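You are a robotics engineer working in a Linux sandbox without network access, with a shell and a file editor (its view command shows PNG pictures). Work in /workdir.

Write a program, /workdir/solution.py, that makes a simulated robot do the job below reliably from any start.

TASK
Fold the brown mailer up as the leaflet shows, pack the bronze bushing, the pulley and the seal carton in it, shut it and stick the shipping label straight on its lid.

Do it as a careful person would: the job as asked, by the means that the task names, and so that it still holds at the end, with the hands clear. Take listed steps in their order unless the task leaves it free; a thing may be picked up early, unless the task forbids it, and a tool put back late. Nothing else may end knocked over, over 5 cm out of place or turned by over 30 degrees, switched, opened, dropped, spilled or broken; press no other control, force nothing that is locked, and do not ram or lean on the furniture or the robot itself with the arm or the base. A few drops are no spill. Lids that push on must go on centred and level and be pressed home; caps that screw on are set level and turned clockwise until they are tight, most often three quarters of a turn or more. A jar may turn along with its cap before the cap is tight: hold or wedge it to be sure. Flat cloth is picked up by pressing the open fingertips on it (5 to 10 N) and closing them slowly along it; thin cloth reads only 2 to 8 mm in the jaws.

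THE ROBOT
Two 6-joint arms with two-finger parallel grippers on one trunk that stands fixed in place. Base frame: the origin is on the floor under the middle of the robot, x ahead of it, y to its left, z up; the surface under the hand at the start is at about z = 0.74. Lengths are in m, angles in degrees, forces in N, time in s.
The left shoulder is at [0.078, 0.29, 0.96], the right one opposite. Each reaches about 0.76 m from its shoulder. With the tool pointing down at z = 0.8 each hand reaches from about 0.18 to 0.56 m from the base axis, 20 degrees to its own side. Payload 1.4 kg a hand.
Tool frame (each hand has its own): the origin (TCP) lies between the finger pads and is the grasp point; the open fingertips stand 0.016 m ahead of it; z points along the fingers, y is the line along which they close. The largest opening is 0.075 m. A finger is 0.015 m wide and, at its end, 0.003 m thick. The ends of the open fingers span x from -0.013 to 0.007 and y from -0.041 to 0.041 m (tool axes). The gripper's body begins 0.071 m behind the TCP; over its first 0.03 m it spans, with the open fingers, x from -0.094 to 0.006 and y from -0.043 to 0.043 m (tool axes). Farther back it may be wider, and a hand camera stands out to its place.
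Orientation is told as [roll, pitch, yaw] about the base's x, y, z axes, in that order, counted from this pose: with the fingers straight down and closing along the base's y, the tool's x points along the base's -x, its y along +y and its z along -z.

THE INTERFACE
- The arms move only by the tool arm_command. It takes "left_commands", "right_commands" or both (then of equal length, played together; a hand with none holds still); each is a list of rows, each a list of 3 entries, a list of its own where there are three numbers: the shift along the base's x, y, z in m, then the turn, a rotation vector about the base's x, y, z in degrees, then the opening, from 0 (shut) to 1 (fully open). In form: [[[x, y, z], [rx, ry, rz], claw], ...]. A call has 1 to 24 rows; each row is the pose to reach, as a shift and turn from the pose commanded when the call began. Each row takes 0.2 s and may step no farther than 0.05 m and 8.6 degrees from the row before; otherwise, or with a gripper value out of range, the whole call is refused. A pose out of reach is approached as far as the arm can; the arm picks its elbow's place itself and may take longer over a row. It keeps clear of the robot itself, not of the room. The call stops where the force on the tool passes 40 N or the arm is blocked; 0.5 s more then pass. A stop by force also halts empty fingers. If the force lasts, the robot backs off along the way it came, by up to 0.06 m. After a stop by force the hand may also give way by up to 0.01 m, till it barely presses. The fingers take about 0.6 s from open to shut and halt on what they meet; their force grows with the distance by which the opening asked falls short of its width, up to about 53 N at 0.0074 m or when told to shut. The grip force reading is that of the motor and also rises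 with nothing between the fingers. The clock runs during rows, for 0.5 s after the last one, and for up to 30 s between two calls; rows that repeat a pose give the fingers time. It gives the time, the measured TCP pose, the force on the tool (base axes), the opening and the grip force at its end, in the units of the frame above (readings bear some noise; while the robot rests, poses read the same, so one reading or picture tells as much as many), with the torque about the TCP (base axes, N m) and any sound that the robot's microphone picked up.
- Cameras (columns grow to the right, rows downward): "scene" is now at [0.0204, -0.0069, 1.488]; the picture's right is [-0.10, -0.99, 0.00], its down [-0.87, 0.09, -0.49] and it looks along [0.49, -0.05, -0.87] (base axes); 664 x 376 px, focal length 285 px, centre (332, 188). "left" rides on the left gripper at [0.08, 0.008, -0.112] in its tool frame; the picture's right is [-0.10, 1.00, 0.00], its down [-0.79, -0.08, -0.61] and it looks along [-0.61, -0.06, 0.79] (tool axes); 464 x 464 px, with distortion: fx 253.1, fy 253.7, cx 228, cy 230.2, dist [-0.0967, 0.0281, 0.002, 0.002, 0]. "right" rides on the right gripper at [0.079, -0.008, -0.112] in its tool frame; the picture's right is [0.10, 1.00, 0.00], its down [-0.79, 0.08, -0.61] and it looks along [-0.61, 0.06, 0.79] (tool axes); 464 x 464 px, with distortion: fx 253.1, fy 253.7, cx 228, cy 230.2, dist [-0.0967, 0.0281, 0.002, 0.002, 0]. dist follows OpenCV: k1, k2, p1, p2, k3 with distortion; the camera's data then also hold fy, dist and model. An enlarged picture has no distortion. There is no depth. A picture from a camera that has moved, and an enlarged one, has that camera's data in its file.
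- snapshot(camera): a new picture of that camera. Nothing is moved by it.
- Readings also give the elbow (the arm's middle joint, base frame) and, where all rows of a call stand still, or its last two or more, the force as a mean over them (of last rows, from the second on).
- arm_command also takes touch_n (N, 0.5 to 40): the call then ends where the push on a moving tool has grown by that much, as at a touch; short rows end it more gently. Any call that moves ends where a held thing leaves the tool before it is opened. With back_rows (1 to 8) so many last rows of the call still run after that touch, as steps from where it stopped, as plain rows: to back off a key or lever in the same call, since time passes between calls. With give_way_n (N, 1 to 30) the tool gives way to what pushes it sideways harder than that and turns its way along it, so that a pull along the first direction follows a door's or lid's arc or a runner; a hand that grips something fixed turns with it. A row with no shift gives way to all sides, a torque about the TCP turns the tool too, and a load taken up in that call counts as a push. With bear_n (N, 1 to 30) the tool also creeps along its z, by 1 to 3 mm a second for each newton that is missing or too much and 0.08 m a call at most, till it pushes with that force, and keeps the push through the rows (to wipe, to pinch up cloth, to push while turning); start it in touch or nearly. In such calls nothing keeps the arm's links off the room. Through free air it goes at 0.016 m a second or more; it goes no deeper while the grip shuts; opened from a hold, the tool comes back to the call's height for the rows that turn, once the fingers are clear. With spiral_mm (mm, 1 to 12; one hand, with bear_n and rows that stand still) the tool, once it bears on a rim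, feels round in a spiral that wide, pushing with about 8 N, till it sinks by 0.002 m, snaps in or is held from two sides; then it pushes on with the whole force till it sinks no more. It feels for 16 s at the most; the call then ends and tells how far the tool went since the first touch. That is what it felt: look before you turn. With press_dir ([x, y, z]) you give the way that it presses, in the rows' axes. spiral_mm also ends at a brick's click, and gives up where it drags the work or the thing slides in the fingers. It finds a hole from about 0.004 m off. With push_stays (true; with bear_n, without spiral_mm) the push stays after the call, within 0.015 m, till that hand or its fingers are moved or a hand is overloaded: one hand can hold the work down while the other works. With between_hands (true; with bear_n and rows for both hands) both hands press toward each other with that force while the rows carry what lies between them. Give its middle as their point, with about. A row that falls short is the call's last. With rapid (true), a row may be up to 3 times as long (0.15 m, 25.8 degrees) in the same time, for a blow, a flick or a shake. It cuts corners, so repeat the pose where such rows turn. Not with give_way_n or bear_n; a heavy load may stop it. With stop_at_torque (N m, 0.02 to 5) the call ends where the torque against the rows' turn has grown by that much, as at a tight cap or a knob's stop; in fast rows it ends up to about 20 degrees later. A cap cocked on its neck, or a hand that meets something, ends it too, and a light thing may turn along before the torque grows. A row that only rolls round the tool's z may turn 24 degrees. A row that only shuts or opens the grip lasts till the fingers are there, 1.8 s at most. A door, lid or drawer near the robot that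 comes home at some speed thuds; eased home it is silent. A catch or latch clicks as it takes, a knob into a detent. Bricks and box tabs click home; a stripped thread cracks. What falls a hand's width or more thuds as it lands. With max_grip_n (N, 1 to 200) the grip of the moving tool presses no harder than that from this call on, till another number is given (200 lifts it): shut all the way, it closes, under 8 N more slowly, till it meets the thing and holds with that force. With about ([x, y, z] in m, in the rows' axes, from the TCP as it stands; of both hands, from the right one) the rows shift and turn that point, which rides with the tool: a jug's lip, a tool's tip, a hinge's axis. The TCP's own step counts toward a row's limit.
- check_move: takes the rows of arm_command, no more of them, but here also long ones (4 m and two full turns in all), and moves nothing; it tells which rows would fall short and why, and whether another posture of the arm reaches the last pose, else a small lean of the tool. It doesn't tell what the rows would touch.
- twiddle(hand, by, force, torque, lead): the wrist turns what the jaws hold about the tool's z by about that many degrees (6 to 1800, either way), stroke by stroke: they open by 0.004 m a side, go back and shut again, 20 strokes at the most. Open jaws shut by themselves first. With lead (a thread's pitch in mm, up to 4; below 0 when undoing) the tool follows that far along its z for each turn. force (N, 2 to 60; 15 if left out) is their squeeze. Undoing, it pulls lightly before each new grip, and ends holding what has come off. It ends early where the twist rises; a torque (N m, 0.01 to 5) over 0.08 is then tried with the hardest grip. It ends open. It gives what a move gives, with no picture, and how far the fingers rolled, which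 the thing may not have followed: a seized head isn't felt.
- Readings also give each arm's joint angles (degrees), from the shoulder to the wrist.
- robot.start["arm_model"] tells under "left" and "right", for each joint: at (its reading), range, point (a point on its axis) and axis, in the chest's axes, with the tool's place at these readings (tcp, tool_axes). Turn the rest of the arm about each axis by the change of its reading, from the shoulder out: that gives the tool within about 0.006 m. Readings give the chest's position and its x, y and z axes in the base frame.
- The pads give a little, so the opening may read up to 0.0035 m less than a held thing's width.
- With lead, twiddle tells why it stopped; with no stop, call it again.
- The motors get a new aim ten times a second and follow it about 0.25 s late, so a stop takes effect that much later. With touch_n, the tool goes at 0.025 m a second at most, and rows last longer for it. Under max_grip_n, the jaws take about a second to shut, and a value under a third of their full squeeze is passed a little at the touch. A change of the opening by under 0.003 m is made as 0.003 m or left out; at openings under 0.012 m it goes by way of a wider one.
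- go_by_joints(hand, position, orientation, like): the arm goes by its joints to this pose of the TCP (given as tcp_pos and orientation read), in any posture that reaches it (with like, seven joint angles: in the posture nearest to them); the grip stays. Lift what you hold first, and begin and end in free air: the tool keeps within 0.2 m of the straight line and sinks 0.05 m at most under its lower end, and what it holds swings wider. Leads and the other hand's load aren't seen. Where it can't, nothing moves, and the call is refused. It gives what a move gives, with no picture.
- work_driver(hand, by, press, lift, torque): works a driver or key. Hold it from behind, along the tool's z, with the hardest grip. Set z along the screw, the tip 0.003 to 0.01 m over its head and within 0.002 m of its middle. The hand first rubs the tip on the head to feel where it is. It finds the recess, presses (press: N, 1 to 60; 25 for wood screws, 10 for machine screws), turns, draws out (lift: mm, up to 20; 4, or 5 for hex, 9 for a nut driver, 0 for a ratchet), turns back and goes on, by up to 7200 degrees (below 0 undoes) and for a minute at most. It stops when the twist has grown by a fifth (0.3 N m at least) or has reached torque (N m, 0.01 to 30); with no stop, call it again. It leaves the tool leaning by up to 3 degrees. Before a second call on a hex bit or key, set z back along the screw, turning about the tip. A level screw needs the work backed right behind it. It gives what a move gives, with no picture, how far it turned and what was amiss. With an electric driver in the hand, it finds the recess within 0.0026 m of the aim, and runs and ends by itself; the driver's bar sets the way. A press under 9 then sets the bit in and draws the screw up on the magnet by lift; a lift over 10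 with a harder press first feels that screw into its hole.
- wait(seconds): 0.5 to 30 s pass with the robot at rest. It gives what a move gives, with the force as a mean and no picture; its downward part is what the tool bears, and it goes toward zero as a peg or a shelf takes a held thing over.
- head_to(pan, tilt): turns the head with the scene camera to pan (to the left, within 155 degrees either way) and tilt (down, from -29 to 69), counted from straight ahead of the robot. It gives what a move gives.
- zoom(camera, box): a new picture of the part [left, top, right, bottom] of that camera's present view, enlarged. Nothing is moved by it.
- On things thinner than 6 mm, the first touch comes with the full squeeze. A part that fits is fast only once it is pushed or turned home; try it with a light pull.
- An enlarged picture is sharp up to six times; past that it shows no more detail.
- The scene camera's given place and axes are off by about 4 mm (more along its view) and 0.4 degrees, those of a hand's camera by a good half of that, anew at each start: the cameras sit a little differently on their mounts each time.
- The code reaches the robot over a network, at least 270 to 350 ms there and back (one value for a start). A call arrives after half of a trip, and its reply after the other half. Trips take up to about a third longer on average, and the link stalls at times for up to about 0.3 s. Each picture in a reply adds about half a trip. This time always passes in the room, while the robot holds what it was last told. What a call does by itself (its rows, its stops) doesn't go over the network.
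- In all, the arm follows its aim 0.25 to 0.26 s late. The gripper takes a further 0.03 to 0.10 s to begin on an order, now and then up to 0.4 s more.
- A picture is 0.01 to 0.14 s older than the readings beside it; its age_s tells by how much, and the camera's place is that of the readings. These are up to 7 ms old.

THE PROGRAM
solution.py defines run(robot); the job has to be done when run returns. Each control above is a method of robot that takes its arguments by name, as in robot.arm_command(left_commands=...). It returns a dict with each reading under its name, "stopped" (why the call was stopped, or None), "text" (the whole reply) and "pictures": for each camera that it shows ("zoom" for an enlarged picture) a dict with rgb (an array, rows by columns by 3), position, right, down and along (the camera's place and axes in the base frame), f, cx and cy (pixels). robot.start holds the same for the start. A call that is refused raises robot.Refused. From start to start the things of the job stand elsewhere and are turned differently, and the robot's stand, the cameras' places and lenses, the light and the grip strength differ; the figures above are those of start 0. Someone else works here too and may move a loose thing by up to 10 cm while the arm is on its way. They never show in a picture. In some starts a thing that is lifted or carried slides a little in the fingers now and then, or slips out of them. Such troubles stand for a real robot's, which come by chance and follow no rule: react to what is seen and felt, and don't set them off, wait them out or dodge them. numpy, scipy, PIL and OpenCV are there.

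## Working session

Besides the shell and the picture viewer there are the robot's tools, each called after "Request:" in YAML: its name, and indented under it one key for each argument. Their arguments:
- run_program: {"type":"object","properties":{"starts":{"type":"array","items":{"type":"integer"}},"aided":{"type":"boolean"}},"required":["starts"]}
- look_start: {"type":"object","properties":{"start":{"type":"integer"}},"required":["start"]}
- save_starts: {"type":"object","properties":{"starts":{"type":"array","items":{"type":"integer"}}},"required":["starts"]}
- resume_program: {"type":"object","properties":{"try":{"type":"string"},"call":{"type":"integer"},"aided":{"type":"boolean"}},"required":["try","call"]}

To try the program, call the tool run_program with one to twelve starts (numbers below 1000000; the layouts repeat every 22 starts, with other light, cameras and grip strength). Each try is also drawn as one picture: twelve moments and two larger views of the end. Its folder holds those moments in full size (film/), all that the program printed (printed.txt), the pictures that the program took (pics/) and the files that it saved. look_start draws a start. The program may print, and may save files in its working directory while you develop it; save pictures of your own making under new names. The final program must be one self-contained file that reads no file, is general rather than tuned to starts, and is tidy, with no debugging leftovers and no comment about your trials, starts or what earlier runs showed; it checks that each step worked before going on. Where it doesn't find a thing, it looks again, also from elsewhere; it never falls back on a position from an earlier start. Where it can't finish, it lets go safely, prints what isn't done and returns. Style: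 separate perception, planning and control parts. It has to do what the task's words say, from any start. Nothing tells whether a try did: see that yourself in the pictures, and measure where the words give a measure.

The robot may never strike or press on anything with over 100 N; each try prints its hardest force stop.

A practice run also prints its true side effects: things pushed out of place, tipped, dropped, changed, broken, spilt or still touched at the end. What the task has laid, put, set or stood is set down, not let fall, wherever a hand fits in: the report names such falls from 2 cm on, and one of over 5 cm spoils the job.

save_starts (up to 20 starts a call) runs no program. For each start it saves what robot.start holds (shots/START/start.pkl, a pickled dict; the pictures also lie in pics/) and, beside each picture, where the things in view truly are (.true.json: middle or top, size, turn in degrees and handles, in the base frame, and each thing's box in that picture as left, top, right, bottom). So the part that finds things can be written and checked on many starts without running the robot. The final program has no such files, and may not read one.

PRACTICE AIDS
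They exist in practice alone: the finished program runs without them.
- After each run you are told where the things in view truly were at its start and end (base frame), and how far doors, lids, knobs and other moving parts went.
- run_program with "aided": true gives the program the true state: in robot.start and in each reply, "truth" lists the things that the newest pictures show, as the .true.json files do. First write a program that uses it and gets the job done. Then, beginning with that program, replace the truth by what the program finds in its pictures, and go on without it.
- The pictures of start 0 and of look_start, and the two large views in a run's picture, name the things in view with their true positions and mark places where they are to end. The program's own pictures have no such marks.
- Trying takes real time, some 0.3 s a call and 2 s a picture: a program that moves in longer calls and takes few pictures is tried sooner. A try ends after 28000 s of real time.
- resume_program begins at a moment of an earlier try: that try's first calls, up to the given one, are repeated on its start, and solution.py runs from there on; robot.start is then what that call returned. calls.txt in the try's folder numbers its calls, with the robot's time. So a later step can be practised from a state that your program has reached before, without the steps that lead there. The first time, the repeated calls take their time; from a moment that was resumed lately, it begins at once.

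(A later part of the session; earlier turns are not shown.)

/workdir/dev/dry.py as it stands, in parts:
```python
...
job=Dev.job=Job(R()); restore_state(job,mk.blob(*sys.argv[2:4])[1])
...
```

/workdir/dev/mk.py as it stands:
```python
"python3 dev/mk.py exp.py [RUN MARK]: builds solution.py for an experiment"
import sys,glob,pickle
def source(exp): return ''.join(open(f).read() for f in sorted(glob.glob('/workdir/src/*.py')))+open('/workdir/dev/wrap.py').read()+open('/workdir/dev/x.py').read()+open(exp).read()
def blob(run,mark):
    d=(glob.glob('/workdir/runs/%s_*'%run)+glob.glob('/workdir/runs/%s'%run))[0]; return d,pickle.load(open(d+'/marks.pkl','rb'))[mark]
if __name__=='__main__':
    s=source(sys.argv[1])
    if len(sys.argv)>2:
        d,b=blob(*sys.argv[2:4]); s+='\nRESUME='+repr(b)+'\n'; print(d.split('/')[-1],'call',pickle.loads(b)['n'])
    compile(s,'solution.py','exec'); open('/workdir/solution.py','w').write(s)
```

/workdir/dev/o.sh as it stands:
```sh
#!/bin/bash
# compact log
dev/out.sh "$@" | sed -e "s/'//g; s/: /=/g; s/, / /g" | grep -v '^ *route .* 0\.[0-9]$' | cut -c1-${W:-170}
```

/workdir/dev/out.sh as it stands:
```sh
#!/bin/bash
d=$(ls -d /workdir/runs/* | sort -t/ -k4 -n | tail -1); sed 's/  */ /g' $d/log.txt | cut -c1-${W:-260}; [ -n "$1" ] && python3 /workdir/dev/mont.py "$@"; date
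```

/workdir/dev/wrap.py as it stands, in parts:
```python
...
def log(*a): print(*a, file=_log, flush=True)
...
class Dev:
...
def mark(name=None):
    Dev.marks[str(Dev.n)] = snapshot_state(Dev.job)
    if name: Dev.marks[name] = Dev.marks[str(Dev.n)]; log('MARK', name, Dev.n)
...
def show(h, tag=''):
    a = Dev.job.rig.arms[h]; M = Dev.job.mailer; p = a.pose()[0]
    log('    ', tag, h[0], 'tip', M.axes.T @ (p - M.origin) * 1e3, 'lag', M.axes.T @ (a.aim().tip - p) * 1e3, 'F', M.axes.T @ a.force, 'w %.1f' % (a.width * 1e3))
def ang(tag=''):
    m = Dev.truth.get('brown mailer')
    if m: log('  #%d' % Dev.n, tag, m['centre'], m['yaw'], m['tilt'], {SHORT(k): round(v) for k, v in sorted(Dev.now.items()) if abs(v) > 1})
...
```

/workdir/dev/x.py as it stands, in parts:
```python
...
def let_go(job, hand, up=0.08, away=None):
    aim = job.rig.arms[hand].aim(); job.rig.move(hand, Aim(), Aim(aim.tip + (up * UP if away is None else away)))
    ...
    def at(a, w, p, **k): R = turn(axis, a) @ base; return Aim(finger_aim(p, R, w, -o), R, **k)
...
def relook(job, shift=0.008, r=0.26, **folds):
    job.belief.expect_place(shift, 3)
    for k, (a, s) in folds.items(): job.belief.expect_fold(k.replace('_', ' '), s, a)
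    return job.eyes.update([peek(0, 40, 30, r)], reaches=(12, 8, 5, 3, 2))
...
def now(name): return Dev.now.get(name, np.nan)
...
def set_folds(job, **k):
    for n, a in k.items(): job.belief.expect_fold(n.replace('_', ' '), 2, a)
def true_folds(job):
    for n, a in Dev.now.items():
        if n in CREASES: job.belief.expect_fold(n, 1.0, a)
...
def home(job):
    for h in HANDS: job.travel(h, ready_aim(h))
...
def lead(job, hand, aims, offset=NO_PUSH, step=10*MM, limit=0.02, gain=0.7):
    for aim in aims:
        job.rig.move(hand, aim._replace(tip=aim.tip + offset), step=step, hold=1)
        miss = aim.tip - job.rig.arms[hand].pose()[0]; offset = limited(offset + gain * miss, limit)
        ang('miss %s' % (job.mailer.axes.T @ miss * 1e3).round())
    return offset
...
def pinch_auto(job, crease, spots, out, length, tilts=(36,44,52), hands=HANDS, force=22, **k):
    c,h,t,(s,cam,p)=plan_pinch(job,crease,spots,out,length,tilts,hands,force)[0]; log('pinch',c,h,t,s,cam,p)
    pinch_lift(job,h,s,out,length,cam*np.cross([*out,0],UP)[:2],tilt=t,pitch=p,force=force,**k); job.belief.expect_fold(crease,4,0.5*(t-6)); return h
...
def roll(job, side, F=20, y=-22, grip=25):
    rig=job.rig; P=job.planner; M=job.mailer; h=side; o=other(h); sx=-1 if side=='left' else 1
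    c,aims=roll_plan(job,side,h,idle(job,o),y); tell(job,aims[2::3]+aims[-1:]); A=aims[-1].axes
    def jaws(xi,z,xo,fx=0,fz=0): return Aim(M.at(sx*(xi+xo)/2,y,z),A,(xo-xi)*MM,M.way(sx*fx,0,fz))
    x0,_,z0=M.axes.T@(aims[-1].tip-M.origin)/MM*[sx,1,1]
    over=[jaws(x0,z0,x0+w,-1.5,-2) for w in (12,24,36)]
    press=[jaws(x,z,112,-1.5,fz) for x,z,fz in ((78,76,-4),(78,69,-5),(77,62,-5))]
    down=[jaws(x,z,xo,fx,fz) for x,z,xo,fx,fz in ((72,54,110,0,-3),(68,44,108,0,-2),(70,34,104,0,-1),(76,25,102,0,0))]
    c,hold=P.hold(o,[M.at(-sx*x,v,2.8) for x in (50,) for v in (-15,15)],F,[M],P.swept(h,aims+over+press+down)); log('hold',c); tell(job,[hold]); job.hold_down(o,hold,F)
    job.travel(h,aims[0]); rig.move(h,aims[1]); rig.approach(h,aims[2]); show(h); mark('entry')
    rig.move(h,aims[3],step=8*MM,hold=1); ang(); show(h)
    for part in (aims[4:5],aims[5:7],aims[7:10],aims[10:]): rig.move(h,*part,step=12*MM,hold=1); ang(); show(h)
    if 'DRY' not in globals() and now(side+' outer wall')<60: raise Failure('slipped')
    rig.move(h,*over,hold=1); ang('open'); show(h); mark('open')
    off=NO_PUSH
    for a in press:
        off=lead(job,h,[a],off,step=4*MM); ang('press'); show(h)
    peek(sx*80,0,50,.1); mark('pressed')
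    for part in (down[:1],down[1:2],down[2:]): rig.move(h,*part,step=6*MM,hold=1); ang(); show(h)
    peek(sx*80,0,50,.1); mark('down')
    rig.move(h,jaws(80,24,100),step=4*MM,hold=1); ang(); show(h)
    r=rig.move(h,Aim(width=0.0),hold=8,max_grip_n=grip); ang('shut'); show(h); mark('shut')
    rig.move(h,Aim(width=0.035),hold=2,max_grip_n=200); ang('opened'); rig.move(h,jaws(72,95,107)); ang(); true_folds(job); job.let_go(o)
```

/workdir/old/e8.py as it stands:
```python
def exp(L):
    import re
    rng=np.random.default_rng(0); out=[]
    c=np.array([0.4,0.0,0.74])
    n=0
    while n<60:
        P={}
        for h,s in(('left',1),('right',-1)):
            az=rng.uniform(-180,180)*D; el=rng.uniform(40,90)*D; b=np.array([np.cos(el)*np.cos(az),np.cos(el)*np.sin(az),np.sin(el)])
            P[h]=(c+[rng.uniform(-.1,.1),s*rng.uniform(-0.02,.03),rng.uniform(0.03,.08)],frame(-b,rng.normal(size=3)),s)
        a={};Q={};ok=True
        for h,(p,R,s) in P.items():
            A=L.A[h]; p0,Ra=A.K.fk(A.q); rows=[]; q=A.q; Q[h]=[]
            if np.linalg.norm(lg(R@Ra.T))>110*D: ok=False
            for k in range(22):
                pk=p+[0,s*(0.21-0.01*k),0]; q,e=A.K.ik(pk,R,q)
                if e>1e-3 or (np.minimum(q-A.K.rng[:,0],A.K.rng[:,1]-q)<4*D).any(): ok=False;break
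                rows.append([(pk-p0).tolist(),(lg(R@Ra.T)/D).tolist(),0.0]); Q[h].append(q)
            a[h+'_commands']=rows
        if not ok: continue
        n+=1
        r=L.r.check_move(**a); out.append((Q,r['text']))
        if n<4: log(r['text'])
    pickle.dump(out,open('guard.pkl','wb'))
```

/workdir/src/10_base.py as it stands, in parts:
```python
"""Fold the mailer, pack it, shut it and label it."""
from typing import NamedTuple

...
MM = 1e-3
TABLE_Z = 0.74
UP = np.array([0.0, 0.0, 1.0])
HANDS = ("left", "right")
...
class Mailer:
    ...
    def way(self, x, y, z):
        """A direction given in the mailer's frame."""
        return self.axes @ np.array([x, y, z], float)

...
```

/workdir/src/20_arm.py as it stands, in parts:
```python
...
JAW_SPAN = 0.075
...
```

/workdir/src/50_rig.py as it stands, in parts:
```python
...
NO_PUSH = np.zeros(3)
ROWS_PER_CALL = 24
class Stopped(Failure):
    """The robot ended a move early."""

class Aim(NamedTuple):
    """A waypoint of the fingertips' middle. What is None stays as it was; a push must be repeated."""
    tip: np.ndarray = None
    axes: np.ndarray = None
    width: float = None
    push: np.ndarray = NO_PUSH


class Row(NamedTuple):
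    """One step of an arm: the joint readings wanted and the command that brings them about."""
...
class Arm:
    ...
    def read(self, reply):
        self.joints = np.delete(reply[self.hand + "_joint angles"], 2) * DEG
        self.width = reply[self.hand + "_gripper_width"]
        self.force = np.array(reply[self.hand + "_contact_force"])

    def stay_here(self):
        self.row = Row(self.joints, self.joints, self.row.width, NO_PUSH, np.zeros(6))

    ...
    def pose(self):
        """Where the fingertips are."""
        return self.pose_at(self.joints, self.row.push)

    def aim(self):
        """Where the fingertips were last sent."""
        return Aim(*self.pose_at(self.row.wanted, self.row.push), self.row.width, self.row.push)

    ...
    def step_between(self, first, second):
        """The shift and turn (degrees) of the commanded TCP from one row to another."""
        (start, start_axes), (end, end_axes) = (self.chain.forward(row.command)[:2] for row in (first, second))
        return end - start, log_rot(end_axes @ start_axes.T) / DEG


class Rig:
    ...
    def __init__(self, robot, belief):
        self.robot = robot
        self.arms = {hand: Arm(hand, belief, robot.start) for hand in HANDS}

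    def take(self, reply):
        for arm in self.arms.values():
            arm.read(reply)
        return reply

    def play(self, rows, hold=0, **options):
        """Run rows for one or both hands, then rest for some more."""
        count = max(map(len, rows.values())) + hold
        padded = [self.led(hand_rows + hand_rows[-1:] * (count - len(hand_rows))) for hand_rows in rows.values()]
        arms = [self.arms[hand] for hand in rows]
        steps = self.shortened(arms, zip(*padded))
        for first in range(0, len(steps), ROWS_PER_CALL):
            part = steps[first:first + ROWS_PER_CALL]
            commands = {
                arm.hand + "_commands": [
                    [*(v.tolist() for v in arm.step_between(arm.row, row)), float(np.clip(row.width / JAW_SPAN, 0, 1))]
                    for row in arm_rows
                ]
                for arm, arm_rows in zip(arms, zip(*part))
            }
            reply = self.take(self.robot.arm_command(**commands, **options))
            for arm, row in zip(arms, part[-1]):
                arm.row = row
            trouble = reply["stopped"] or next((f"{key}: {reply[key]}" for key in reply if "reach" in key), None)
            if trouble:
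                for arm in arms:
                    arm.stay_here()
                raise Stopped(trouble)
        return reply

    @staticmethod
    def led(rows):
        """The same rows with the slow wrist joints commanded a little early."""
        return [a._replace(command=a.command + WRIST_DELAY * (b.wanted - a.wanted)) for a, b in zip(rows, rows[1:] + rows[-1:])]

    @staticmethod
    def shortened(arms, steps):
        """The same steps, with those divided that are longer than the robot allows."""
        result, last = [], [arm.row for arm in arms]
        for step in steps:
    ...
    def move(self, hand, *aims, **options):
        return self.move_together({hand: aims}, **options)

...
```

View /workdir/tmp/a.png

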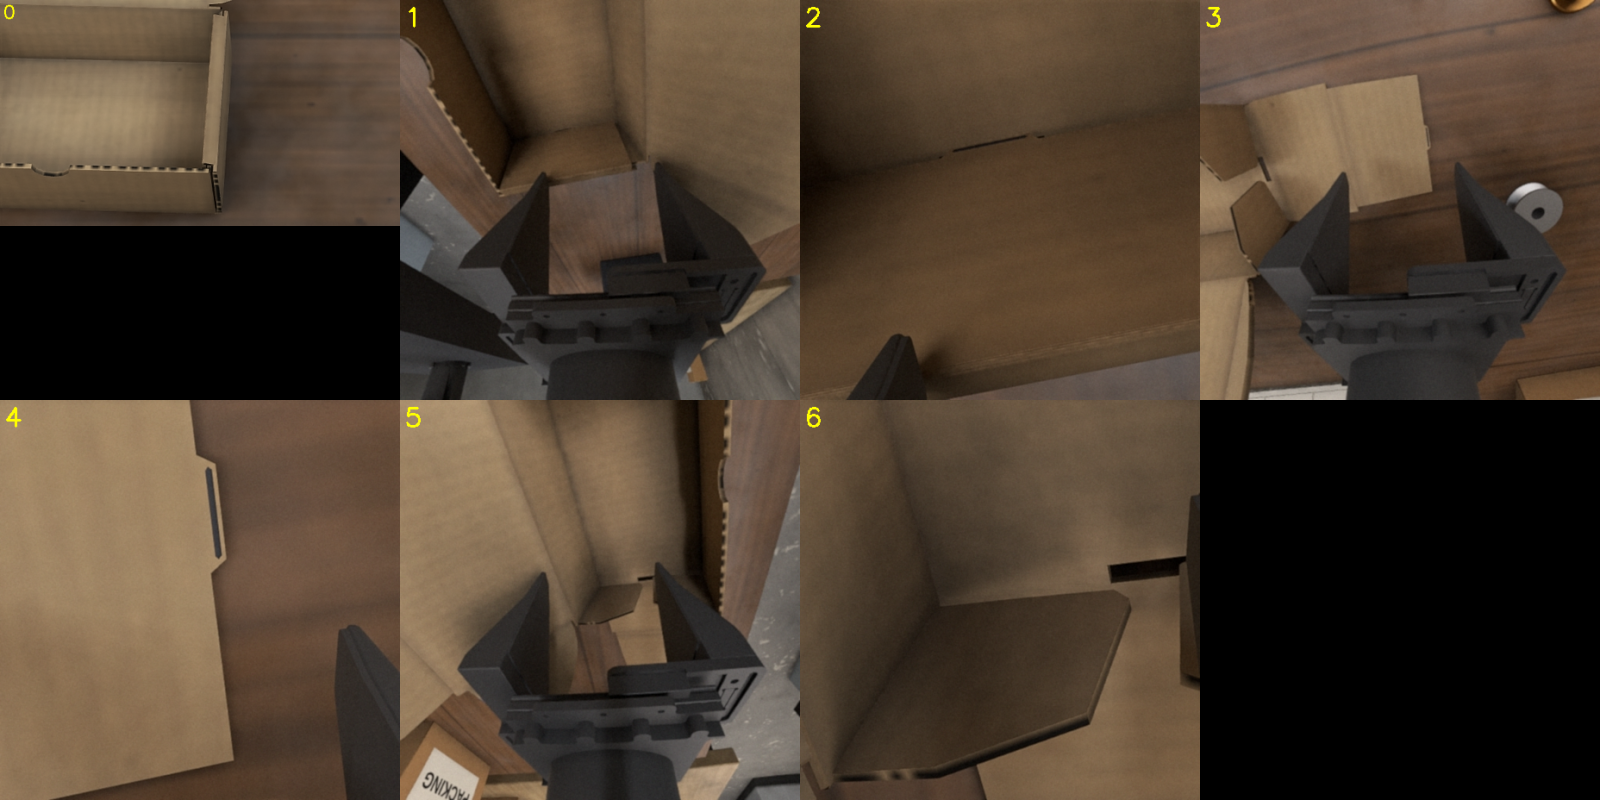

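```bash
cd /workdir && ls runs/063_start5/pics | grep png && python3 - <<'E'
import cv2,glob,numpy as np
fs=sorted(glob.glob('runs/063_start5/pics/*zoom*.png')); print(fs)
a=cv2.imread(fs[-3]); b=cv2.imread(fs[-2]); print(a.shape)
k=a.shape[0]/400
A=cv2.resize(a[int(100*k):int(190*k),int(120*k):int(270*k)],None,fx=5,fy=5,interpolation=cv2.INTER_CUBIC); A=np.clip(A*2.2,0,255).astype(np.uint8)
B=cv2.resize(b[int(40*k):int(190*k),int(170*k):int(260*k)],None,fx=5,fy=5,interpolation=cv2.INTER_CUBIC); B=cv2.rotate(B,cv2.ROTATE_90_CLOCKWISE)
h=min(A.shape[0],B.shape[0]); cv2.imwrite('tmp/a.png',np.hstack([A[:h],B[:h]]))
E
```

```text
404_zoom.png
408_left.png
409_zoom.png
416_left.png
417_zoom.png
423_left.png
424_zoom.png
['runs/063_start5/pics/404_zoom.png', 'runs/063_start5/pics/409_zoom.png', 'runs/063_start5/pics/417_zoom.png', 'runs/063_start5/pics/424_zoom.png']
(464, 464, 3)
```

View /workdir/tmp/a.png

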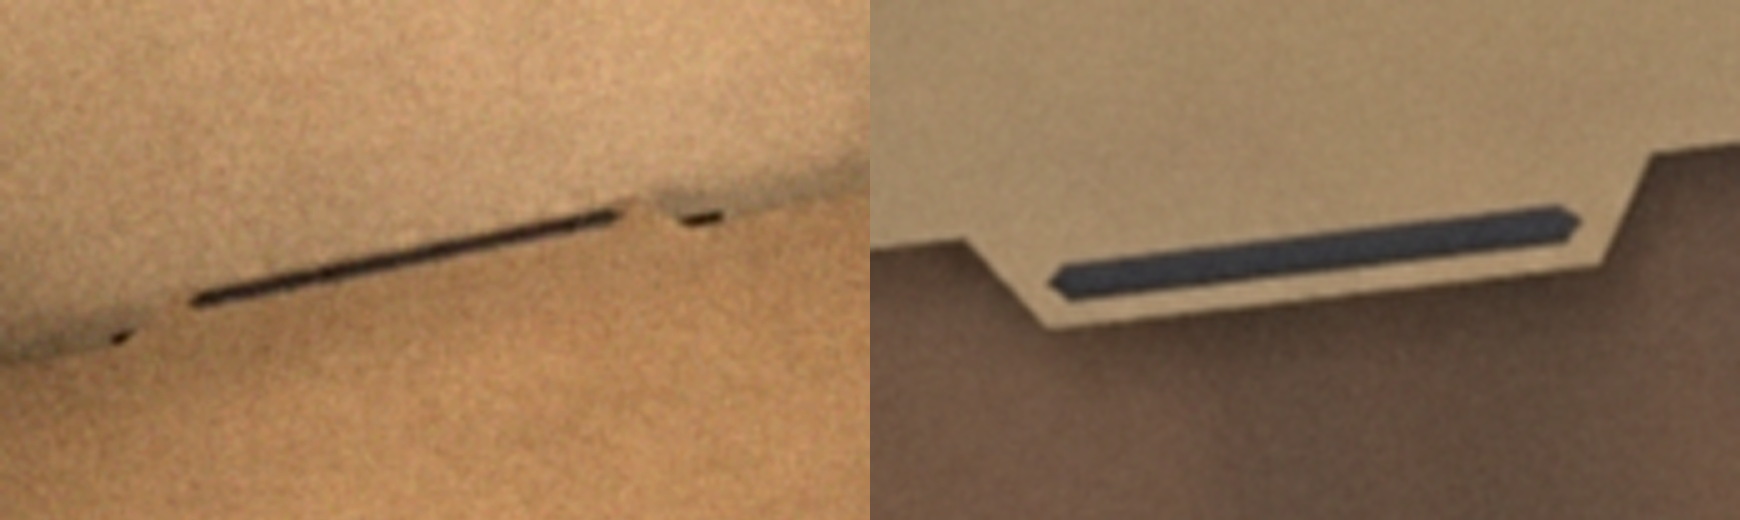

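```bash
cd /workdir && cat > dev/e21.py <<'E'
def exp(job):
    rig=job.rig; h='right'; o='left'; M=job.mailer; A=rig.arms[h].aim().axes; y=-22; sx=1
    def jaws(xi,z,xo,fx=0,fz=0): return Aim(M.at(sx*(xi+xo)/2,y,z),A,(xo-xi)*MM,M.way(sx*fx,0,fz))
    def go(tag,*a,**k):
        try: rig.move(h,*a,**k)
        except Stopped as e: log('STOP',str(e)[:80])
        log(tag,[Dev.now.get('right '+k) for k in ('outer wall','wall top','inner wall')]); show(h)
    c=rig.arms[h].pose()[0]
    for g in (6,11):
        go('open',Aim(width=0.02),hold=1,max_grip_n=200); go('up',Aim(c+0.018*UP),step=6*MM,hold=1)
        go('grip',Aim(width=0.0),hold=8,max_grip_n=g); go('slide',Aim(c,push=-(2*g+3)*UP),step=4*MM,hold=2); go('off',Aim(),hold=1)
        if now('right wall top')>78: break
    go('open',Aim(width=0.024),hold=2,max_grip_n=200)
    if now('right wall top')<78:
        rig.move(o,Aim(push=-25*UP))
        go('up',Aim(c+0.02*UP),step=6*MM,hold=1); go('in',Aim(c+0.02*UP+M.way(.008,0,0),push=M.way(6,0,0)),hold=2)
        go('slide',Aim(c+M.way(.008,0,0),push=M.way(6,0,-7)),step=4*MM,hold=2); go('off',Aim(c),hold=1)
    mark('done'); go('out',jaws(72,95,107)); job.let_go(o)
E
python3 dev/mk.py dev/e21.py 060 314
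```

```text
060_start5 call 314
```

Request:
resume_program:
  try: "060_start5"
  call: 314
  aided: true

```text
start 5: the program ran to its end; ended at 829 s after 13 calls; force stops 0; side effects: none; picture: runs/064_start5/film.png
truly, at the start (base frame, m): brown mailer middle [0.353, 0.16, 0.741], turned -91.0 degrees; bronze bushing middle [0.293, 0.471, 0.749], turned 61.0 degrees; brown mailer inside top [0.357, 0.16, 0.743], turned -91.0 degrees; pulley middle [0.457, 0.446, 0.748], turned 45.0 degrees; seal carton middle [0.604, 0.357, 0.748], turned 109.0 degrees; shipping label middle [0.375, -0.267, 0.815], turned -94.0 degrees; label feeder middle [0.423, -0.27, 0.777], turned -94.0 degrees; brown mailer left front ear middle [0.274, 0.275, 0.741], turned to -0.0 degrees (shut 90.0, open 0.0); brown mailer left outer wall middle [0.356, 0.285, 0.741], turned to -0.0 degrees (shut 90.0, open 0.0); brown mailer left wall top middle [0.357, 0.32, 0.741], turned to -0.0 degrees (shut 90.0, open 0.0); brown mailer left inner wall middle [0.358, 0.354, 0.741], turned to -0.0 degrees (shut 90.0, open 0.0); brown mailer front wall middle [0.27, 0.162, 0.741], turned to 0.0 degrees (shut 90.0, open 0.0); brown mailer left back ear middle [0.437, 0.271, 0.741], turned to 0.0 degrees (shut 90.0, open 0.0); brown mailer back wall middle [0.436, 0.158, 0.741], turned to -0.0 degrees (shut 90.0, open 0.0); brown mailer right front ear middle [0.269, 0.05, 0.741], turned to -0.0 degrees (shut 90.0, open 0.0); brown mailer left lid wing middle [0.52, 0.261, 0.741], turned to 0.0 degrees (shut 90.0, open 0.0)
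truly, at the end (base frame, m): brown mailer middle [0.378, 0.133, 0.741], turned -92.0 degrees; bronze bushing middle [0.293, 0.471, 0.749], turned 61.0 degrees; brown mailer inside top [0.382, 0.133, 0.743], turned -92.0 degrees; pulley middle [0.457, 0.446, 0.748], turned 45.0 degrees; brown mailer right wall top middle [0.375, 0.043, 0.805], turned to 87.9 degrees (shut 90.0, open 0.0); brown mailer left lid wing middle [0.446, 0.23, 0.855], turned to 42.1 degrees (shut 90.0, open 0.0); brown mailer right front ear middle [0.346, 0.044, 0.772], turned to 89.4 degrees (shut 90.0, open 0.0); brown mailer right inner wall middle [0.375, 0.047, 0.774], turned to 91.4 degrees (shut 90.0, open 0.0); brown mailer right outer wall middle [0.375, 0.039, 0.773], turned to 89.5 degrees (shut 90.0, open 0.0); brown mailer lid middle [0.457, 0.131, 0.847], turned to -29.1 degrees (shut 90.0, open 0.0); brown mailer right lid wing middle [0.454, 0.026, 0.847], turned to 0.0 degrees (shut 90.0, open 0.0); brown mailer left back ear middle [0.41, 0.221, 0.772], turned to 93.6 degrees (shut 90.0, open 0.0); brown mailer left front ear middle [0.351, 0.221, 0.772], turned to 96.7 degrees (shut 90.0, open 0.0); brown mailer back wall middle [0.43, 0.132, 0.773], turned to 88.4 degrees (shut 90.0, open 0.0); brown mailer front wall middle [0.326, 0.134, 0.773], turned to 89.5 degrees (shut 90.0, open 0.0); brown mailer tuck flap middle [0.488, 0.13, 0.917], turned to 17.4 degrees (shut 90.0, open 0.0)
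truly, parts that move: brown mailer left front ear turns from 90 (shut) to 0 (open) degrees: -0 at the start, -0 to 97 on the way, 96.7 at the end; brown mailer left outer wall turns from 90 (shut) to 0 (open) degrees: -0 at the start, -0 to 0.1 on the way, 0.1 at the end; brown mailer left wall top turns from 90 (shut) to 0 (open) degrees: -0 at the start, -0 to 0.1 on the way, 0.1 at the end; brown mailer left inner wall turns from 90 (shut) to 0 (open) degrees: -0 at the start, -0 to -0 on the way, -0 at the end; brown mailer front wall turns from 90 (shut) to 0 (open) degrees: 0 at the start, 0 to 89.5 on the way, 89.5 at the end; brown mailer left back ear turns from 90 (shut) to 0 (open) degrees: 0 at the start, 0 to 93.8 on the way, 93.6 at the end; brown mailer back wall turns from 90 (shut) to 0 (open) degrees: -0 at the start, -0 to 88.4 on the way, 88.4 at the end; brown mailer right front ear turns from 90 (shut) to 0 (open) degrees: -0 at the start, -0 to 89.9 on the way, 89.4 at the end
```

```bash
cd /workdir && W=200 dev/o.sh 2 664 all 2>&1 | head -40
```

```text
Traceback (most recent call last):
  File "/workdir/dev/mont.py", line 20, in <module>
    print(run,len(fs)); mont(ims,cols,w)
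                        ~~~~^^^^^^^^^^^^
  File "/workdir/dev/mont.py", line 9, in mont
    W=max(r.shape[1] for r in rows)
ValueError: max() iterable argument is empty
open [89.8 69.7 108.9]
 r tip [ 86.7 -21.7 7.7] lag [-0.3 -0.4 -0. ] F [0.4 0.8 0. ] w 19.6
up [89.8 69.7 108.9]
 r tip [ 86.4 -22.5 23.1] lag [0.3 0.8 2.7] F [-0.9 1.4 -1.5] w 19.6
grip [89.9 69.4 109.3]
 r tip [ 86.5 -21.5 25.4] lag [ 0.2 -0.2 0.4] F [-0.3 -0.3 0. ] w 10.1
slide [89.8 73.7 105.7]
 r tip [ 86. -19.6 4.9] lag [ 0.8 -2.1 2.8] F [-0.9 0.3 18.3] w 10.1
off [89.8 74.1 105.3]
 r tip [ 86.1 -20.7 3.5] lag [ 0.6 -1. 4.3] F [-3.1 2.5 -2.4] w 10.1
open [89.7 74.8 104.3]
 r tip [ 86.8 -21.3 3.5] lag [-0.1 -0.4 4.3] F [ 0.5 0.7 -0.6] w 20.1
up [89.7 74.9 104.2]
 r tip [ 88.6 -23.4 22.8] lag [-1.9 1.7 2.9] F [-1. -0. -2.4] w 20.1
grip [89.8 76.3 103.9]
 r tip [ 88.9 -24.3 24. ] lag [-2.2 2.7 1.7] F [-1.6 0.9 -0.4] w 9.1
 #323 EXTRA {heard=click}
 #323 TEXT heard=click
slide [89.6 88.9 91.5]
 r tip [ 91.6 -21.5 5.5] lag [-4.8 -0.1 2.2] F [-1.7 0.9 28.7] w 9.1
off [89.6 88.8 91.6]
 r tip [ 89.4 -22.3 4.6] lag [-2.7 0.7 3.2] F [ 0.6 -0.6 -2.7] w 9.1
open [89.5 87.9 91.4]
 r tip [ 88. -21. 5.7] lag [-1.3 -0.6 2. ] F [ 0.7 1. -1.5] w 24.1
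MARK done 325
out [89.5 87.9 91.4]
 r tip [ 89.9 -21.5 94.1] lag [-0.4 -0.5 0.9] F [-1.1 -1. -2.1] w 35.2
calls 327 real 35 s
/workdir/runs/064_start5 0
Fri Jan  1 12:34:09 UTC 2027
```

```bash
cd /workdir
python3 - <<'E'
s=open('src/50_rig.py').read()
a=s.index("    def play(self, rows"); b=s.index("    @staticmethod\n    def led")
s=s[:a]+'''    def play(self, rows, hold=0, may_slip=False, **options):
        """Run rows for one or both hands, then rest for some more."""
        count = max(map(len, rows.values())) + hold
        rows = {hand: self.led(hand_rows + hand_rows[-1:] * (count - len(hand_rows))) for hand, hand_rows in rows.items()}
        steps = self.shortened([self.arms[hand] for hand in rows], zip(*rows.values()))
        while steps:
            part, steps = steps[:ROWS_PER_CALL], steps[ROWS_PER_CALL:]
            reply = self.send(dict(zip(rows, zip(*part))), options)
            trouble = reply["stopped"] or next((f"{key}: {reply[key]}" for key in reply if "reach" in key), None)
            if trouble:
                left = dict(zip(rows, map(list, zip(*part[min(row_of(trouble), len(part)) - 1:] + steps))))
                left = {hand: left.get(hand, [arm.row]) for hand, arm in self.arms.items()}
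                for hand in HANDS if reply["stopped"] else rows:
                    self.arms[hand].stay_here()
                if may_slip and "held thing left" in trouble:
                    return self.play(left, 1, may_slip - 1, **options)
                raise Stopped(trouble)
        return reply

    def send(self, rows, options):
        commands = {
            hand + "_commands": [
                [*(v.tolist() for v in self.arms[hand].step_between(self.arms[hand].row, row)), float(np.clip(row.width / JAW_SPAN, 0, 1))]
                for row in hand_rows
            ]
            for hand, hand_rows in rows.items()
        }
        reply = self.take(self.robot.arm_command(**commands, **options))
        for hand, hand_rows in rows.items():
            self.arms[hand].row = hand_rows[-1]
        return reply

'''+s[b:]
s=s.replace("may_slip=False","may_slip=0")
s=s.replace('''        for arm in self.arms.values():
            arm.read(reply)
        return reply
''','''        for arm in self.arms.values():
            arm.read(reply)
        self.clicks += "click" in str(reply.get("heard"))
        return reply
''').replace('''belief, robot.start) for hand in HANDS}
''','''belief, robot.start) for hand in HANDS}
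        self.clicks = 0
''')
s=s.replace('''class Aim(NamedTuple):''','''def row_of(stop):
    """The number of the row in which a call was stopped."""
    found = re.search(r"row (\\d+)", stop)
    return int(found[1]) if found else 1


class Aim(NamedTuple):''')
open('src/50_rig.py','w').write(s)
s=open('src/10_base.py').read().replace('from typing import','import re\nfrom typing import'); open('src/10_base.py','w').write(s)
s=open('dev/x.py').read()
a=s.index("    off=NO_PUSH\n    for a in press:")
s=s[:a]+'''    off=NO_PUSH
    for a in press: off=lead(job,h,[a],off,step=4*MM); show(h)
    def go(tag,*a,**k): rig.move(h,*a,may_slip=3,**k); ang(tag); show(h)
    for part in (down[:1],down[1:2],down[2:]): go('down',*part,step=6*MM,hold=1)
    mark('down'); go('in',jaws(76,8,98),step=4*MM,hold=1)
    go('shut',Aim(width=0.0),hold=7,max_grip_n=grip); mark('shut'); clicks=rig.clicks
    for g in (12,15,10):
        c=rig.arms[h].pose()[0]; c[2]=TABLE_Z+0.006
        go('open',Aim(width=0.02),Aim(c+0.022*UP),step=6*MM,hold=1,max_grip_n=200)
        go('grip',Aim(width=0.0),hold=7,max_grip_n=g); go('slide',Aim(c,push=-(2*g+2)*UP),Aim(),step=4*MM,hold=1)
        if rig.clicks>clicks: break
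    go('opened',Aim(width=0.03),hold=1,max_grip_n=200); go('out',jaws(74,95,104)); true_folds(job); job.let_go(o)
'''
s=s.replace("((72,54,110,0,-3),(68,44,108,0,-2),(70,34,104,0,-1),(76,25,102,0,0))","((72,54,110,0,-3),(68,44,108,0,-2),(68,30,104,0,-1),(68,18,101,0,0),(68,9,100,0,0))")
open('dev/x.py','w').write(s)
open('dev/e21.py','w').write('''def exp(job):
    set_folds(job,right_outer_wall=90,right_wall_top=89,right_inner_wall=91); home(job); relook(job)
    pinch_auto(job,'left inner wall',[(-163,-28),(-163,28)],(-1,0),62.6); home(job); relook(job,0.003); mark('pinched')
    roll(job,'left'); home(job); relook(job); mark('rolled')
''')
E
python3 dev/dry.py dev/e21.py 064 327 2>&1 | cut -c1-100 | grep -v 'tip \[' | tail -32; python3 dev/mk.py dev/e21.py 064 327
```

```text
    route right 1 0.0
pinch 9.3 left 36 (-163, -28) -1 20
    route left 1 0.0
    route right 1 0.0
roll 0.1131246889588437 20.616419306254116
       [-238.  -17.    6.] lean 34 to -157 cam [ 0.3 -0.9 -0. ]
       [-198.  -19.   47.] lean 34 to -157 cam [ 0.3 -0.9 -0. ]
       [-141.  -19.   91.] lean 24 to -144 cam [ 0.1 -1.  -0.2]
       [-92. -17.  88.] lean 19 to -112 cam [ 0.  -1.  -0.3]
       [-82. -18.  83.] lean 14 to -90 cam [-0.  -1.  -0.2]
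hold 1.3827179528208233
       [44. 15.  5.] lean 24 to -4 cam [ 0.9  0.  -0.4]
    route right 1 0.0
    route left 1 0.1
   ! 355 ['left'] 2 rows gap 36 margin 50 low 123 [array([ 15.1,  20.5, 124.8,  24.8,  94.6,  14.8])
   ! 356 ['left'] 8 rows gap 28 margin 48 low 88 [array([ 15.8,  26.4, 126.6,  17.1,  94.8,  15.5])]
   ! 357 ['left'] 1 rows gap 30 margin 48 low 87 [array([ 15.2,  26.5, 126.9,  16.7,  94.7,  14.9])]
   ! 358 ['left'] 1 rows gap 30 margin 48 low 87 [array([ 15.2,  26.5, 126.9,  16.7,  94.7,  14.9])]
   ! 359 ['left'] 5 rows gap 30 margin 48 low 87 [array([ 15.2,  23. , 125.8,  21.2,  94.7,  14.9])]
   ! 360 ['left'] 1 rows gap 36 margin 49 low 107 [array([ 15.2,  23. , 125.8,  21.2,  94.7,  14.9])
   ! 361 ['left'] 14 rows gap 29 margin 48 low 83 [array([ 15.2,  26.9, 126.9,  16.3,  94.7,  14.9])
   ! 362 ['left'] 5 rows gap 29 margin 48 low 85 [array([ 15.2,  23. , 125.8,  21.2,  94.7,  14.9])]
   ! 363 ['left'] 1 rows gap 36 margin 49 low 107 [array([ 15.2,  23. , 125.8,  21.2,  94.7,  14.9])
   ! 364 ['left'] 16 rows gap 29 margin 48 low 82 [array([ 15.2,  26.9, 126.9,  16.3,  94.7,  14.9])
   ! 365 ['left'] 5 rows gap 29 margin 48 low 85 [array([ 15.2,  23. , 125.8,  21.2,  94.7,  14.9])]
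   ! 366 ['left'] 1 rows gap 36 margin 49 low 107 [array([ 15.2,  23. , 125.8,  21.2,  94.7,  14.9])
   ! 367 ['left'] 12 rows gap 29 margin 48 low 83 [array([ 15.2,  26.9, 126.9,  16.3,  94.7,  14.9])
   ! 368 ['left'] 1 rows gap 29 margin 48 low 85 [array([ 15.2,  26.9, 126.9,  16.3,  94.7,  14.9])]
   ! 369 ['left'] 5 rows gap 36 margin 49 low 103 [array([ 14.9,  13.6, 120. ,  36.6,  94.6,  14.6])
    route left 1 0.0
    route right 1 0.0
ok 372
064_start5 call 327
```

Request:
resume_program:
  try: "064_start5"
  call: 327
  aided: true

```text
start 5: the program ran to its end; ended at 935 s after 47 calls; force stops 1, the hardest at 40 N; side effects: mp box is still touched; mp box left dust is still touched; picture: runs/065_start5/film.png
truly, at the start (base frame, m): brown mailer middle [0.353, 0.16, 0.741], turned -91.0 degrees; bronze bushing middle [0.293, 0.471, 0.749], turned 61.0 degrees; brown mailer inside top [0.357, 0.16, 0.743], turned -91.0 degrees; pulley middle [0.457, 0.446, 0.748], turned 45.0 degrees; seal carton middle [0.604, 0.357, 0.748], turned 109.0 degrees; shipping label middle [0.375, -0.267, 0.815], turned -94.0 degrees; label feeder middle [0.423, -0.27, 0.777], turned -94.0 degrees; brown mailer left front ear middle [0.274, 0.275, 0.741], turned to -0.0 degrees (shut 90.0, open 0.0); brown mailer left outer wall middle [0.356, 0.285, 0.741], turned to -0.0 degrees (shut 90.0, open 0.0); brown mailer left wall top middle [0.357, 0.32, 0.741], turned to -0.0 degrees (shut 90.0, open 0.0); brown mailer left inner wall middle [0.358, 0.354, 0.741], turned to -0.0 degrees (shut 90.0, open 0.0); brown mailer front wall middle [0.27, 0.162, 0.741], turned to 0.0 degrees (shut 90.0, open 0.0); brown mailer left back ear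 middle [0.437, 0.271, 0.741], turned to 0.0 degrees (shut 90.0, open 0.0); brown mailer back wall middle [0.436, 0.158, 0.741], turned to -0.0 degrees (shut 90.0, open 0.0); brown mailer right front ear middle [0.269, 0.05, 0.741], turned to -0.0 degrees (shut 90.0, open 0.0); brown mailer left lid wing middle [0.52, 0.261, 0.741], turned to 0.0 degrees (shut 90.0, open 0.0)
truly, at the end (base frame, m): brown mailer middle [0.387, 0.108, 0.741], turned -91.0 degrees; brown mailer inside top [0.391, 0.108, 0.743], turned -91.0 degrees; pulley middle [0.457, 0.446, 0.748], turned 45.0 degrees; brown mailer left back ear middle [0.421, 0.203, 0.773], turned to 74.9 degrees (shut 90.0, open 0.0); brown mailer left front ear middle [0.361, 0.2, 0.771], turned to 86.5 degrees (shut 90.0, open 0.0); brown mailer back wall middle [0.441, 0.107, 0.773], turned to 86.3 degrees (shut 90.0, open 0.0); brown mailer left outer wall middle [0.39, 0.233, 0.742], turned to 0.0 degrees (shut 90.0, open 0.0); brown mailer right inner wall middle [0.385, 0.022, 0.774], turned to 91.5 degrees (shut 90.0, open 0.0); brown mailer front wall middle [0.336, 0.109, 0.773], turned to 91.2 degrees (shut 90.0, open 0.0); brown mailer right outer wall middle [0.385, 0.015, 0.773], turned to 89.6 degrees (shut 90.0, open 0.0); brown mailer right front ear middle [0.357, 0.019, 0.771], turned to 89.5 degrees (shut 90.0, open 0.0); brown mailer right wall top middle [0.385, 0.018, 0.805], turned to 87.8 degrees (shut 90.0, open 0.0); brown mailer left wall top middle [0.391, 0.268, 0.742], turned to 0.2 degrees (shut 90.0, open 0.0); brown mailer left lid wing middle [0.476, 0.21, 0.844], turned to 20.6 degrees (shut 90.0, open 0.0); brown mailer left inner wall middle [0.392, 0.302, 0.742], turned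 to 0.1 degrees (shut 90.0, open 0.0); brown mailer lid middle [0.479, 0.106, 0.839], turned to -43.2 degrees (shut 90.0, open 0.0)
truly, parts that move: brown mailer left front ear turns from 90 (shut) to 0 (open) degrees: -0 at the start, -0 to 104.2 on the way, 86.5 at the end; brown mailer left outer wall turns from 90 (shut) to 0 (open) degrees: -0 at the start, -0 to 0.1 on the way, 0 at the end; brown mailer left wall top turns from 90 (shut) to 0 (open) degrees: -0 at the start, -0 to 0.2 on the way, 0.2 at the end; brown mailer left inner wall turns from 90 (shut) to 0 (open) degrees: -0 at the start, -0 to 0.1 on the way, 0.1 at the end; brown mailer front wall turns from 90 (shut) to 0 (open) degrees: 0 at the start, 0 to 91.2 on the way, 91.2 at the end; brown mailer left back ear turns from 90 (shut) to 0 (open) degrees: 0 at the start, 0 to 93.8 on the way, 74.9 at the end; brown mailer back wall turns from 90 (shut) to 0 (open) degrees: -0 at the start, -0 to 88.9 on the way, 86.3 at the end; brown mailer right front ear turns from 90 (shut) to 0 (open) degrees: -0 at the start, -0 to 89.9 on the way, 89.5 at the end
```

```bash
cd /workdir && W=150 dev/o.sh 3 500 all 2>&1 | sed 's/ l=-..//; s/ tf=1.//; s/ r[fb]e=..//g; s/\[0.3... 0.1... 0.74.\] -9..0 0//' | grep -v "^ \[" 
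```

```text
 #330 pic0 scene fit 0.62 [385.8 134.8] -92.3 {fw=91 bw=87 lfe=97 lbe=94 lW=43 rO=90,
pinch 9.3 left 36 (-163 -28) -1 20
 hover l tip [-192.1 -34.7 40.9] lag [ -2.1 6.7 -34.1] F [ 1.2 -1.9 0.9] w 75.0
 pressed l tip [-171.2 -49.4 13.7] lag [-23.1 21.4 -12.8] F [0.5 0. 1.1] w 75.0
 pinched l tip [-170.6 -51.9 12.3] lag [-23.6 23.9 -11.5] F [-0.3 -0.3 1.3] w 21.1
 #338 lifted [0.38 0.129 0.742] -92.0 0 {bw=89 fw=90 lbe=94 lfe=97 lW=42}
 l tip [-153.8 -40.5 13.9] lag [-38.5 12.5 -4.9] F [-3.3 -3.9 9. ] w 20.5
 #341 rest [0.387 0.108 0.741] -91.0 0 {bw=89 fw=91 lbe=94 lfe=97 lW=42}
 #344 pic2 scene fit 0.22 [385.8 134.8] -92.3 {fw=91 bw=87 lfe=97 lbe=94 lI=15 lW=43,
MARK pinched 344
roll 0.11152424321119594 21.196081957337775
hold 1.3568492932494507
 l tip [-244.1 -22.1 28.5] lag [ 6.2 4.7 -22.9] F [ 1.9 -1.6 0.9] w 0.0
MARK entry 353
 #354 [0.387 0.108 0.741] -91.0 0 {bw=89 fw=91 lbe=94 rI=92 rO=90 rT=88}
 l tip [-204.5 12.7 44.1] lag [-16.5 -30.1 -38.5] F [-2.8 1.8 -0.9] w 0.0
 #355 [0.387 0.108 0.741] -91.0 0 {bw=89 fw=91 lbe=94 rI=92 rO=90 rT=88}
 l tip [-186.5 11.6 71.1] lag [-19.1 -30.9 -41.7] F [-2.9 2.5 -0.7] w 0.0
 #356 [0.387 0.108 0.741] -91.0 0 {bw=89 fw=91 lbe=94 lW=42 rI=92 rO=90 rT=88}
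 l tip [-159.6 9.6 107.6] lag [-23.8 -27.4 -40.8] F [-0.9 1.8 -0.9] w 0.0
 #357 [0.387 0.108 0.741] -91.0 0 {bw=89 fw=91 lbe=94 lfe=97 lW=42 rI=92 rO=90 rT=88}
 l tip [-97.3 9.3 130.6] lag [-22.8 -27.5 -37.7] F [-0.6 2.8 0.1] w 0.0
 #358 [0.387 0.108 0.741] -91.0 0 {bw=89 fw=91 lbe=94 lfe=97 lW=42 rI=92 rO=90 rT=88}
 l tip [-56.8 8.5 119.3] lag [-25. -26.1 -36.3] F [-1.9 -3.9 -0.6] w 0.0
 #359 open [0.387 0.108 0.741] -91.0 0 {bw=89 fw=91 lbe=94 lfe=97 lW=42 rI=92 rO=90 rT=88}
 l tip [-73.8 5.5 118.1] lag [-25.9 -27.5 -35. ] F [ 1.2 4.3 -0.3] w 36.1
MARK open 359
 #360 miss [-25. -24. -35.] [0.387 0.108 0.741] -91.0 0 {bw=89 fw=91 lbe=94 lfe=97 lW=42 rI=92 rO=90
 l tip [-70.2 2.5 111.3] lag [-24.8 -24.5 -35.3] F [-0.1 -0. 1.9] w 33.1
 #361 miss [-16. -12. -18.] [0.387 0.109 0.741] -91.0 0 {bw=89 fw=91 lbe=94 lfe=97 lW=42 rI=92 rO=90 rT=88
 l tip [-79.5 -9.7 86.8] lag [-25.5 -22.2 -32.1] F [0.5 0.3 1. ] w 33.1
 #362 miss [-15. -14. -21.] [0.387 0.109 0.741] -91.0 0 {bw=89 fw=91 lbe=94 lfe=97 lW=42 rI=92 rO=90 rT=88
 l tip [-79.2 -8.1 83. ] lag [-26.1 -23.5 -34.9] F [1. 0. 0.] w 36.1
 #363 down [0.387 0.109 0.741] -91.0 0 {bw=89 fw=91 lbe=94 lfe=97 lW=42 rI=92 rO=90 rT=88}
 l tip [-73.3 2.7 87.5] lag [-17.7 -24.7 -33.5] F [-1.1 -2.5 0.2] w 39.1
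 #364 down [0.387 0.109 0.741] -91.0 0 {bw=89 fw=91 lbe=94 lfe=97 lW=42 rI=92 rO=90 rT=88}
 l tip [-70.9 5.4 81.8] lag [-17.1 -27.4 -37.8] F [-0.3 0.6 1.7] w 39.1
 #365 down [0.387 0.109 0.741] -91.0 0 {bw=89 fw=91 lbe=94 lfe=97 lW=38 rI=92 rO=90 rT=88}
 l tip [-66.8 9. 48.9] lag [-17.2 -31. -39.9] F [-0.5 1. 1.2] w 33.1
MARK down 365
 #366 in [0.387 0.109 0.741] -91.0 0 {bw=89 fw=91 lbe=94 lfe=97 lW=38 rI=92 rO=90 rT=88}
 l tip [-67.9 8.7 47.7] lag [-19.1 -30.7 -39.7] F [ 0.1 -1. 2. ] w 22.0
 #367 shut [0.387 0.109 0.741] -91.0 0 {bw=89 fw=91 lbe=94 lfe=88 lW=38 rI=92 rO=90 rT=88}
 l tip [-67.6 8.8 46.9] lag [-19.4 -30.8 -38.9] F [-0.6 -1.7 2.4] w 2.1
MARK shut 367
 #368 open [0.387 0.109 0.741] -91.0 0 {bw=89 fw=91 lbe=94 lfe=89 lW=38 rI=92 rO=90 rT=88}
 l tip [-50.1 36.6 65.4] lag [-17.5 -27.8 -37.4] F [-1.6 -2.5 -0.3] w 20.1
 #369 grip [0.387 0.109 0.741] -91.0 0 {bw=89 fw=91 lbe=94 lfe=89 lW=38 rI=92 rO=90 rT=88}
 l tip [-50. 36.6 65.4] lag [-17.6 -27.8 -37.4] F [-0.6 -2.6 1.8] w 0.0
 #370 slide [0.387 0.109 0.741] -91.0 0 {bw=88 fw=91 lbe=84 lfe=86 lW=34 rI=92 rO=90 rT=88}
 l tip [-51.4 31.3 38.1] lag [-16.2 -22.5 -32.1] F [-0.3 0.4 -1.8] w 0.0
 #371 open [0.387 0.109 0.741] -91.0 0 {bw=88 fw=91 lbe=84 lfe=86 lW=34 rI=92 rO=90 rT=88}
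 l tip [-45.6 50.3 61.5] lag [ -5.9 -19. -33.5] F [-5. -4.5 -1.7] w 19.9
 #372 grip [0.387 0.109 0.741] -91.0 0 {bw=88 fw=91 lbe=84 lfe=86 lW=34 rI=92 rO=90 rT=88}
 l tip [-45.7 50.3 61.3] lag [ -5.7 -19. -33.3] F [-4.7 -5. -0.8] w 0.0
 #373 EXTRA {stopped=stopped in row 9 (left hand)=the force on the tool passed its limit at 40 N (the readings are from after the stop); the comm
^^
 File "solution.py" line 1656 in go
 def go(tag,*a,**k)=rig.move(h,*a,may_slip=3,**k); ang(tag); show(h)
 ~~~~~~~~^^^^^^^^^^^^^^^^^^^^^
 File "solution.py" line 934 in move
 return self.move_together({hand=aims} **options)
 ~~~~~~~~~~~~~~~~~~^^^^^^^^^^^^^^^^^^^^^^^^^
 File "solution.py" line 931 in move_together
 return self.play({hand=rows[hand][1:] for hand in paths} hold **options)
 ~~~~~~~~~^^^^^^^^^^^^^^^^^^^^^^^^^^^^^^^^^^^^^^^^^^^^^^^^^^^^^^^^^^^
 File "solution.py" line 1401 in play
 try=return _play(s rows hold **o)
 ~~~~~^^^^^^^^^^^^^^^^^^^^
 File "solution.py" line 885 in play
 raise Stopped(trouble)
<run_path>.Stopped=stopped in row 9 (left hand)=the force on the tool passed its limit at 40 N (the readings are from after the stop); the commanded

 #373 failed [0.387 0.108 0.741] -91.0 0 {bw=86 fw=91 lbe=74 lfe=86 rI=92 rO=90 rT=88}
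calls 374 real 109 s
/workdir/runs/065_start5 4
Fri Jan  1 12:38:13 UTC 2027
```

```bash
cd /workdir && cat >> dev/x.py <<'E'
def resync(job,h):
    if 'DRY' in globals(): return
    a=job.rig.arms[h]; q=a.joints.copy(); r=Dev.last
    job.rig.take(job.rig.robot.go_by_joints(hand=h,position=list(r[h+'_tcp_pos']),orientation=list(r[h+'_orientation']))); a.row=Row(q,q,a.row.width,NO_PUSH,np.zeros(6))
E
sed -i "s/    set_folds(job,right_outer_wall=90,right_wall_top=89,right_inner_wall=91); home(job); relook(job)/    resync(job,'left'); set_folds(job,right_outer_wall=90,right_wall_top=89,right_inner_wall=91); home(job); show('left'); show('right'); relook(job)/" dev/e21.py && python3 dev/mk.py dev/e21.py 064 327
```

```text
064_start5 call 327
```

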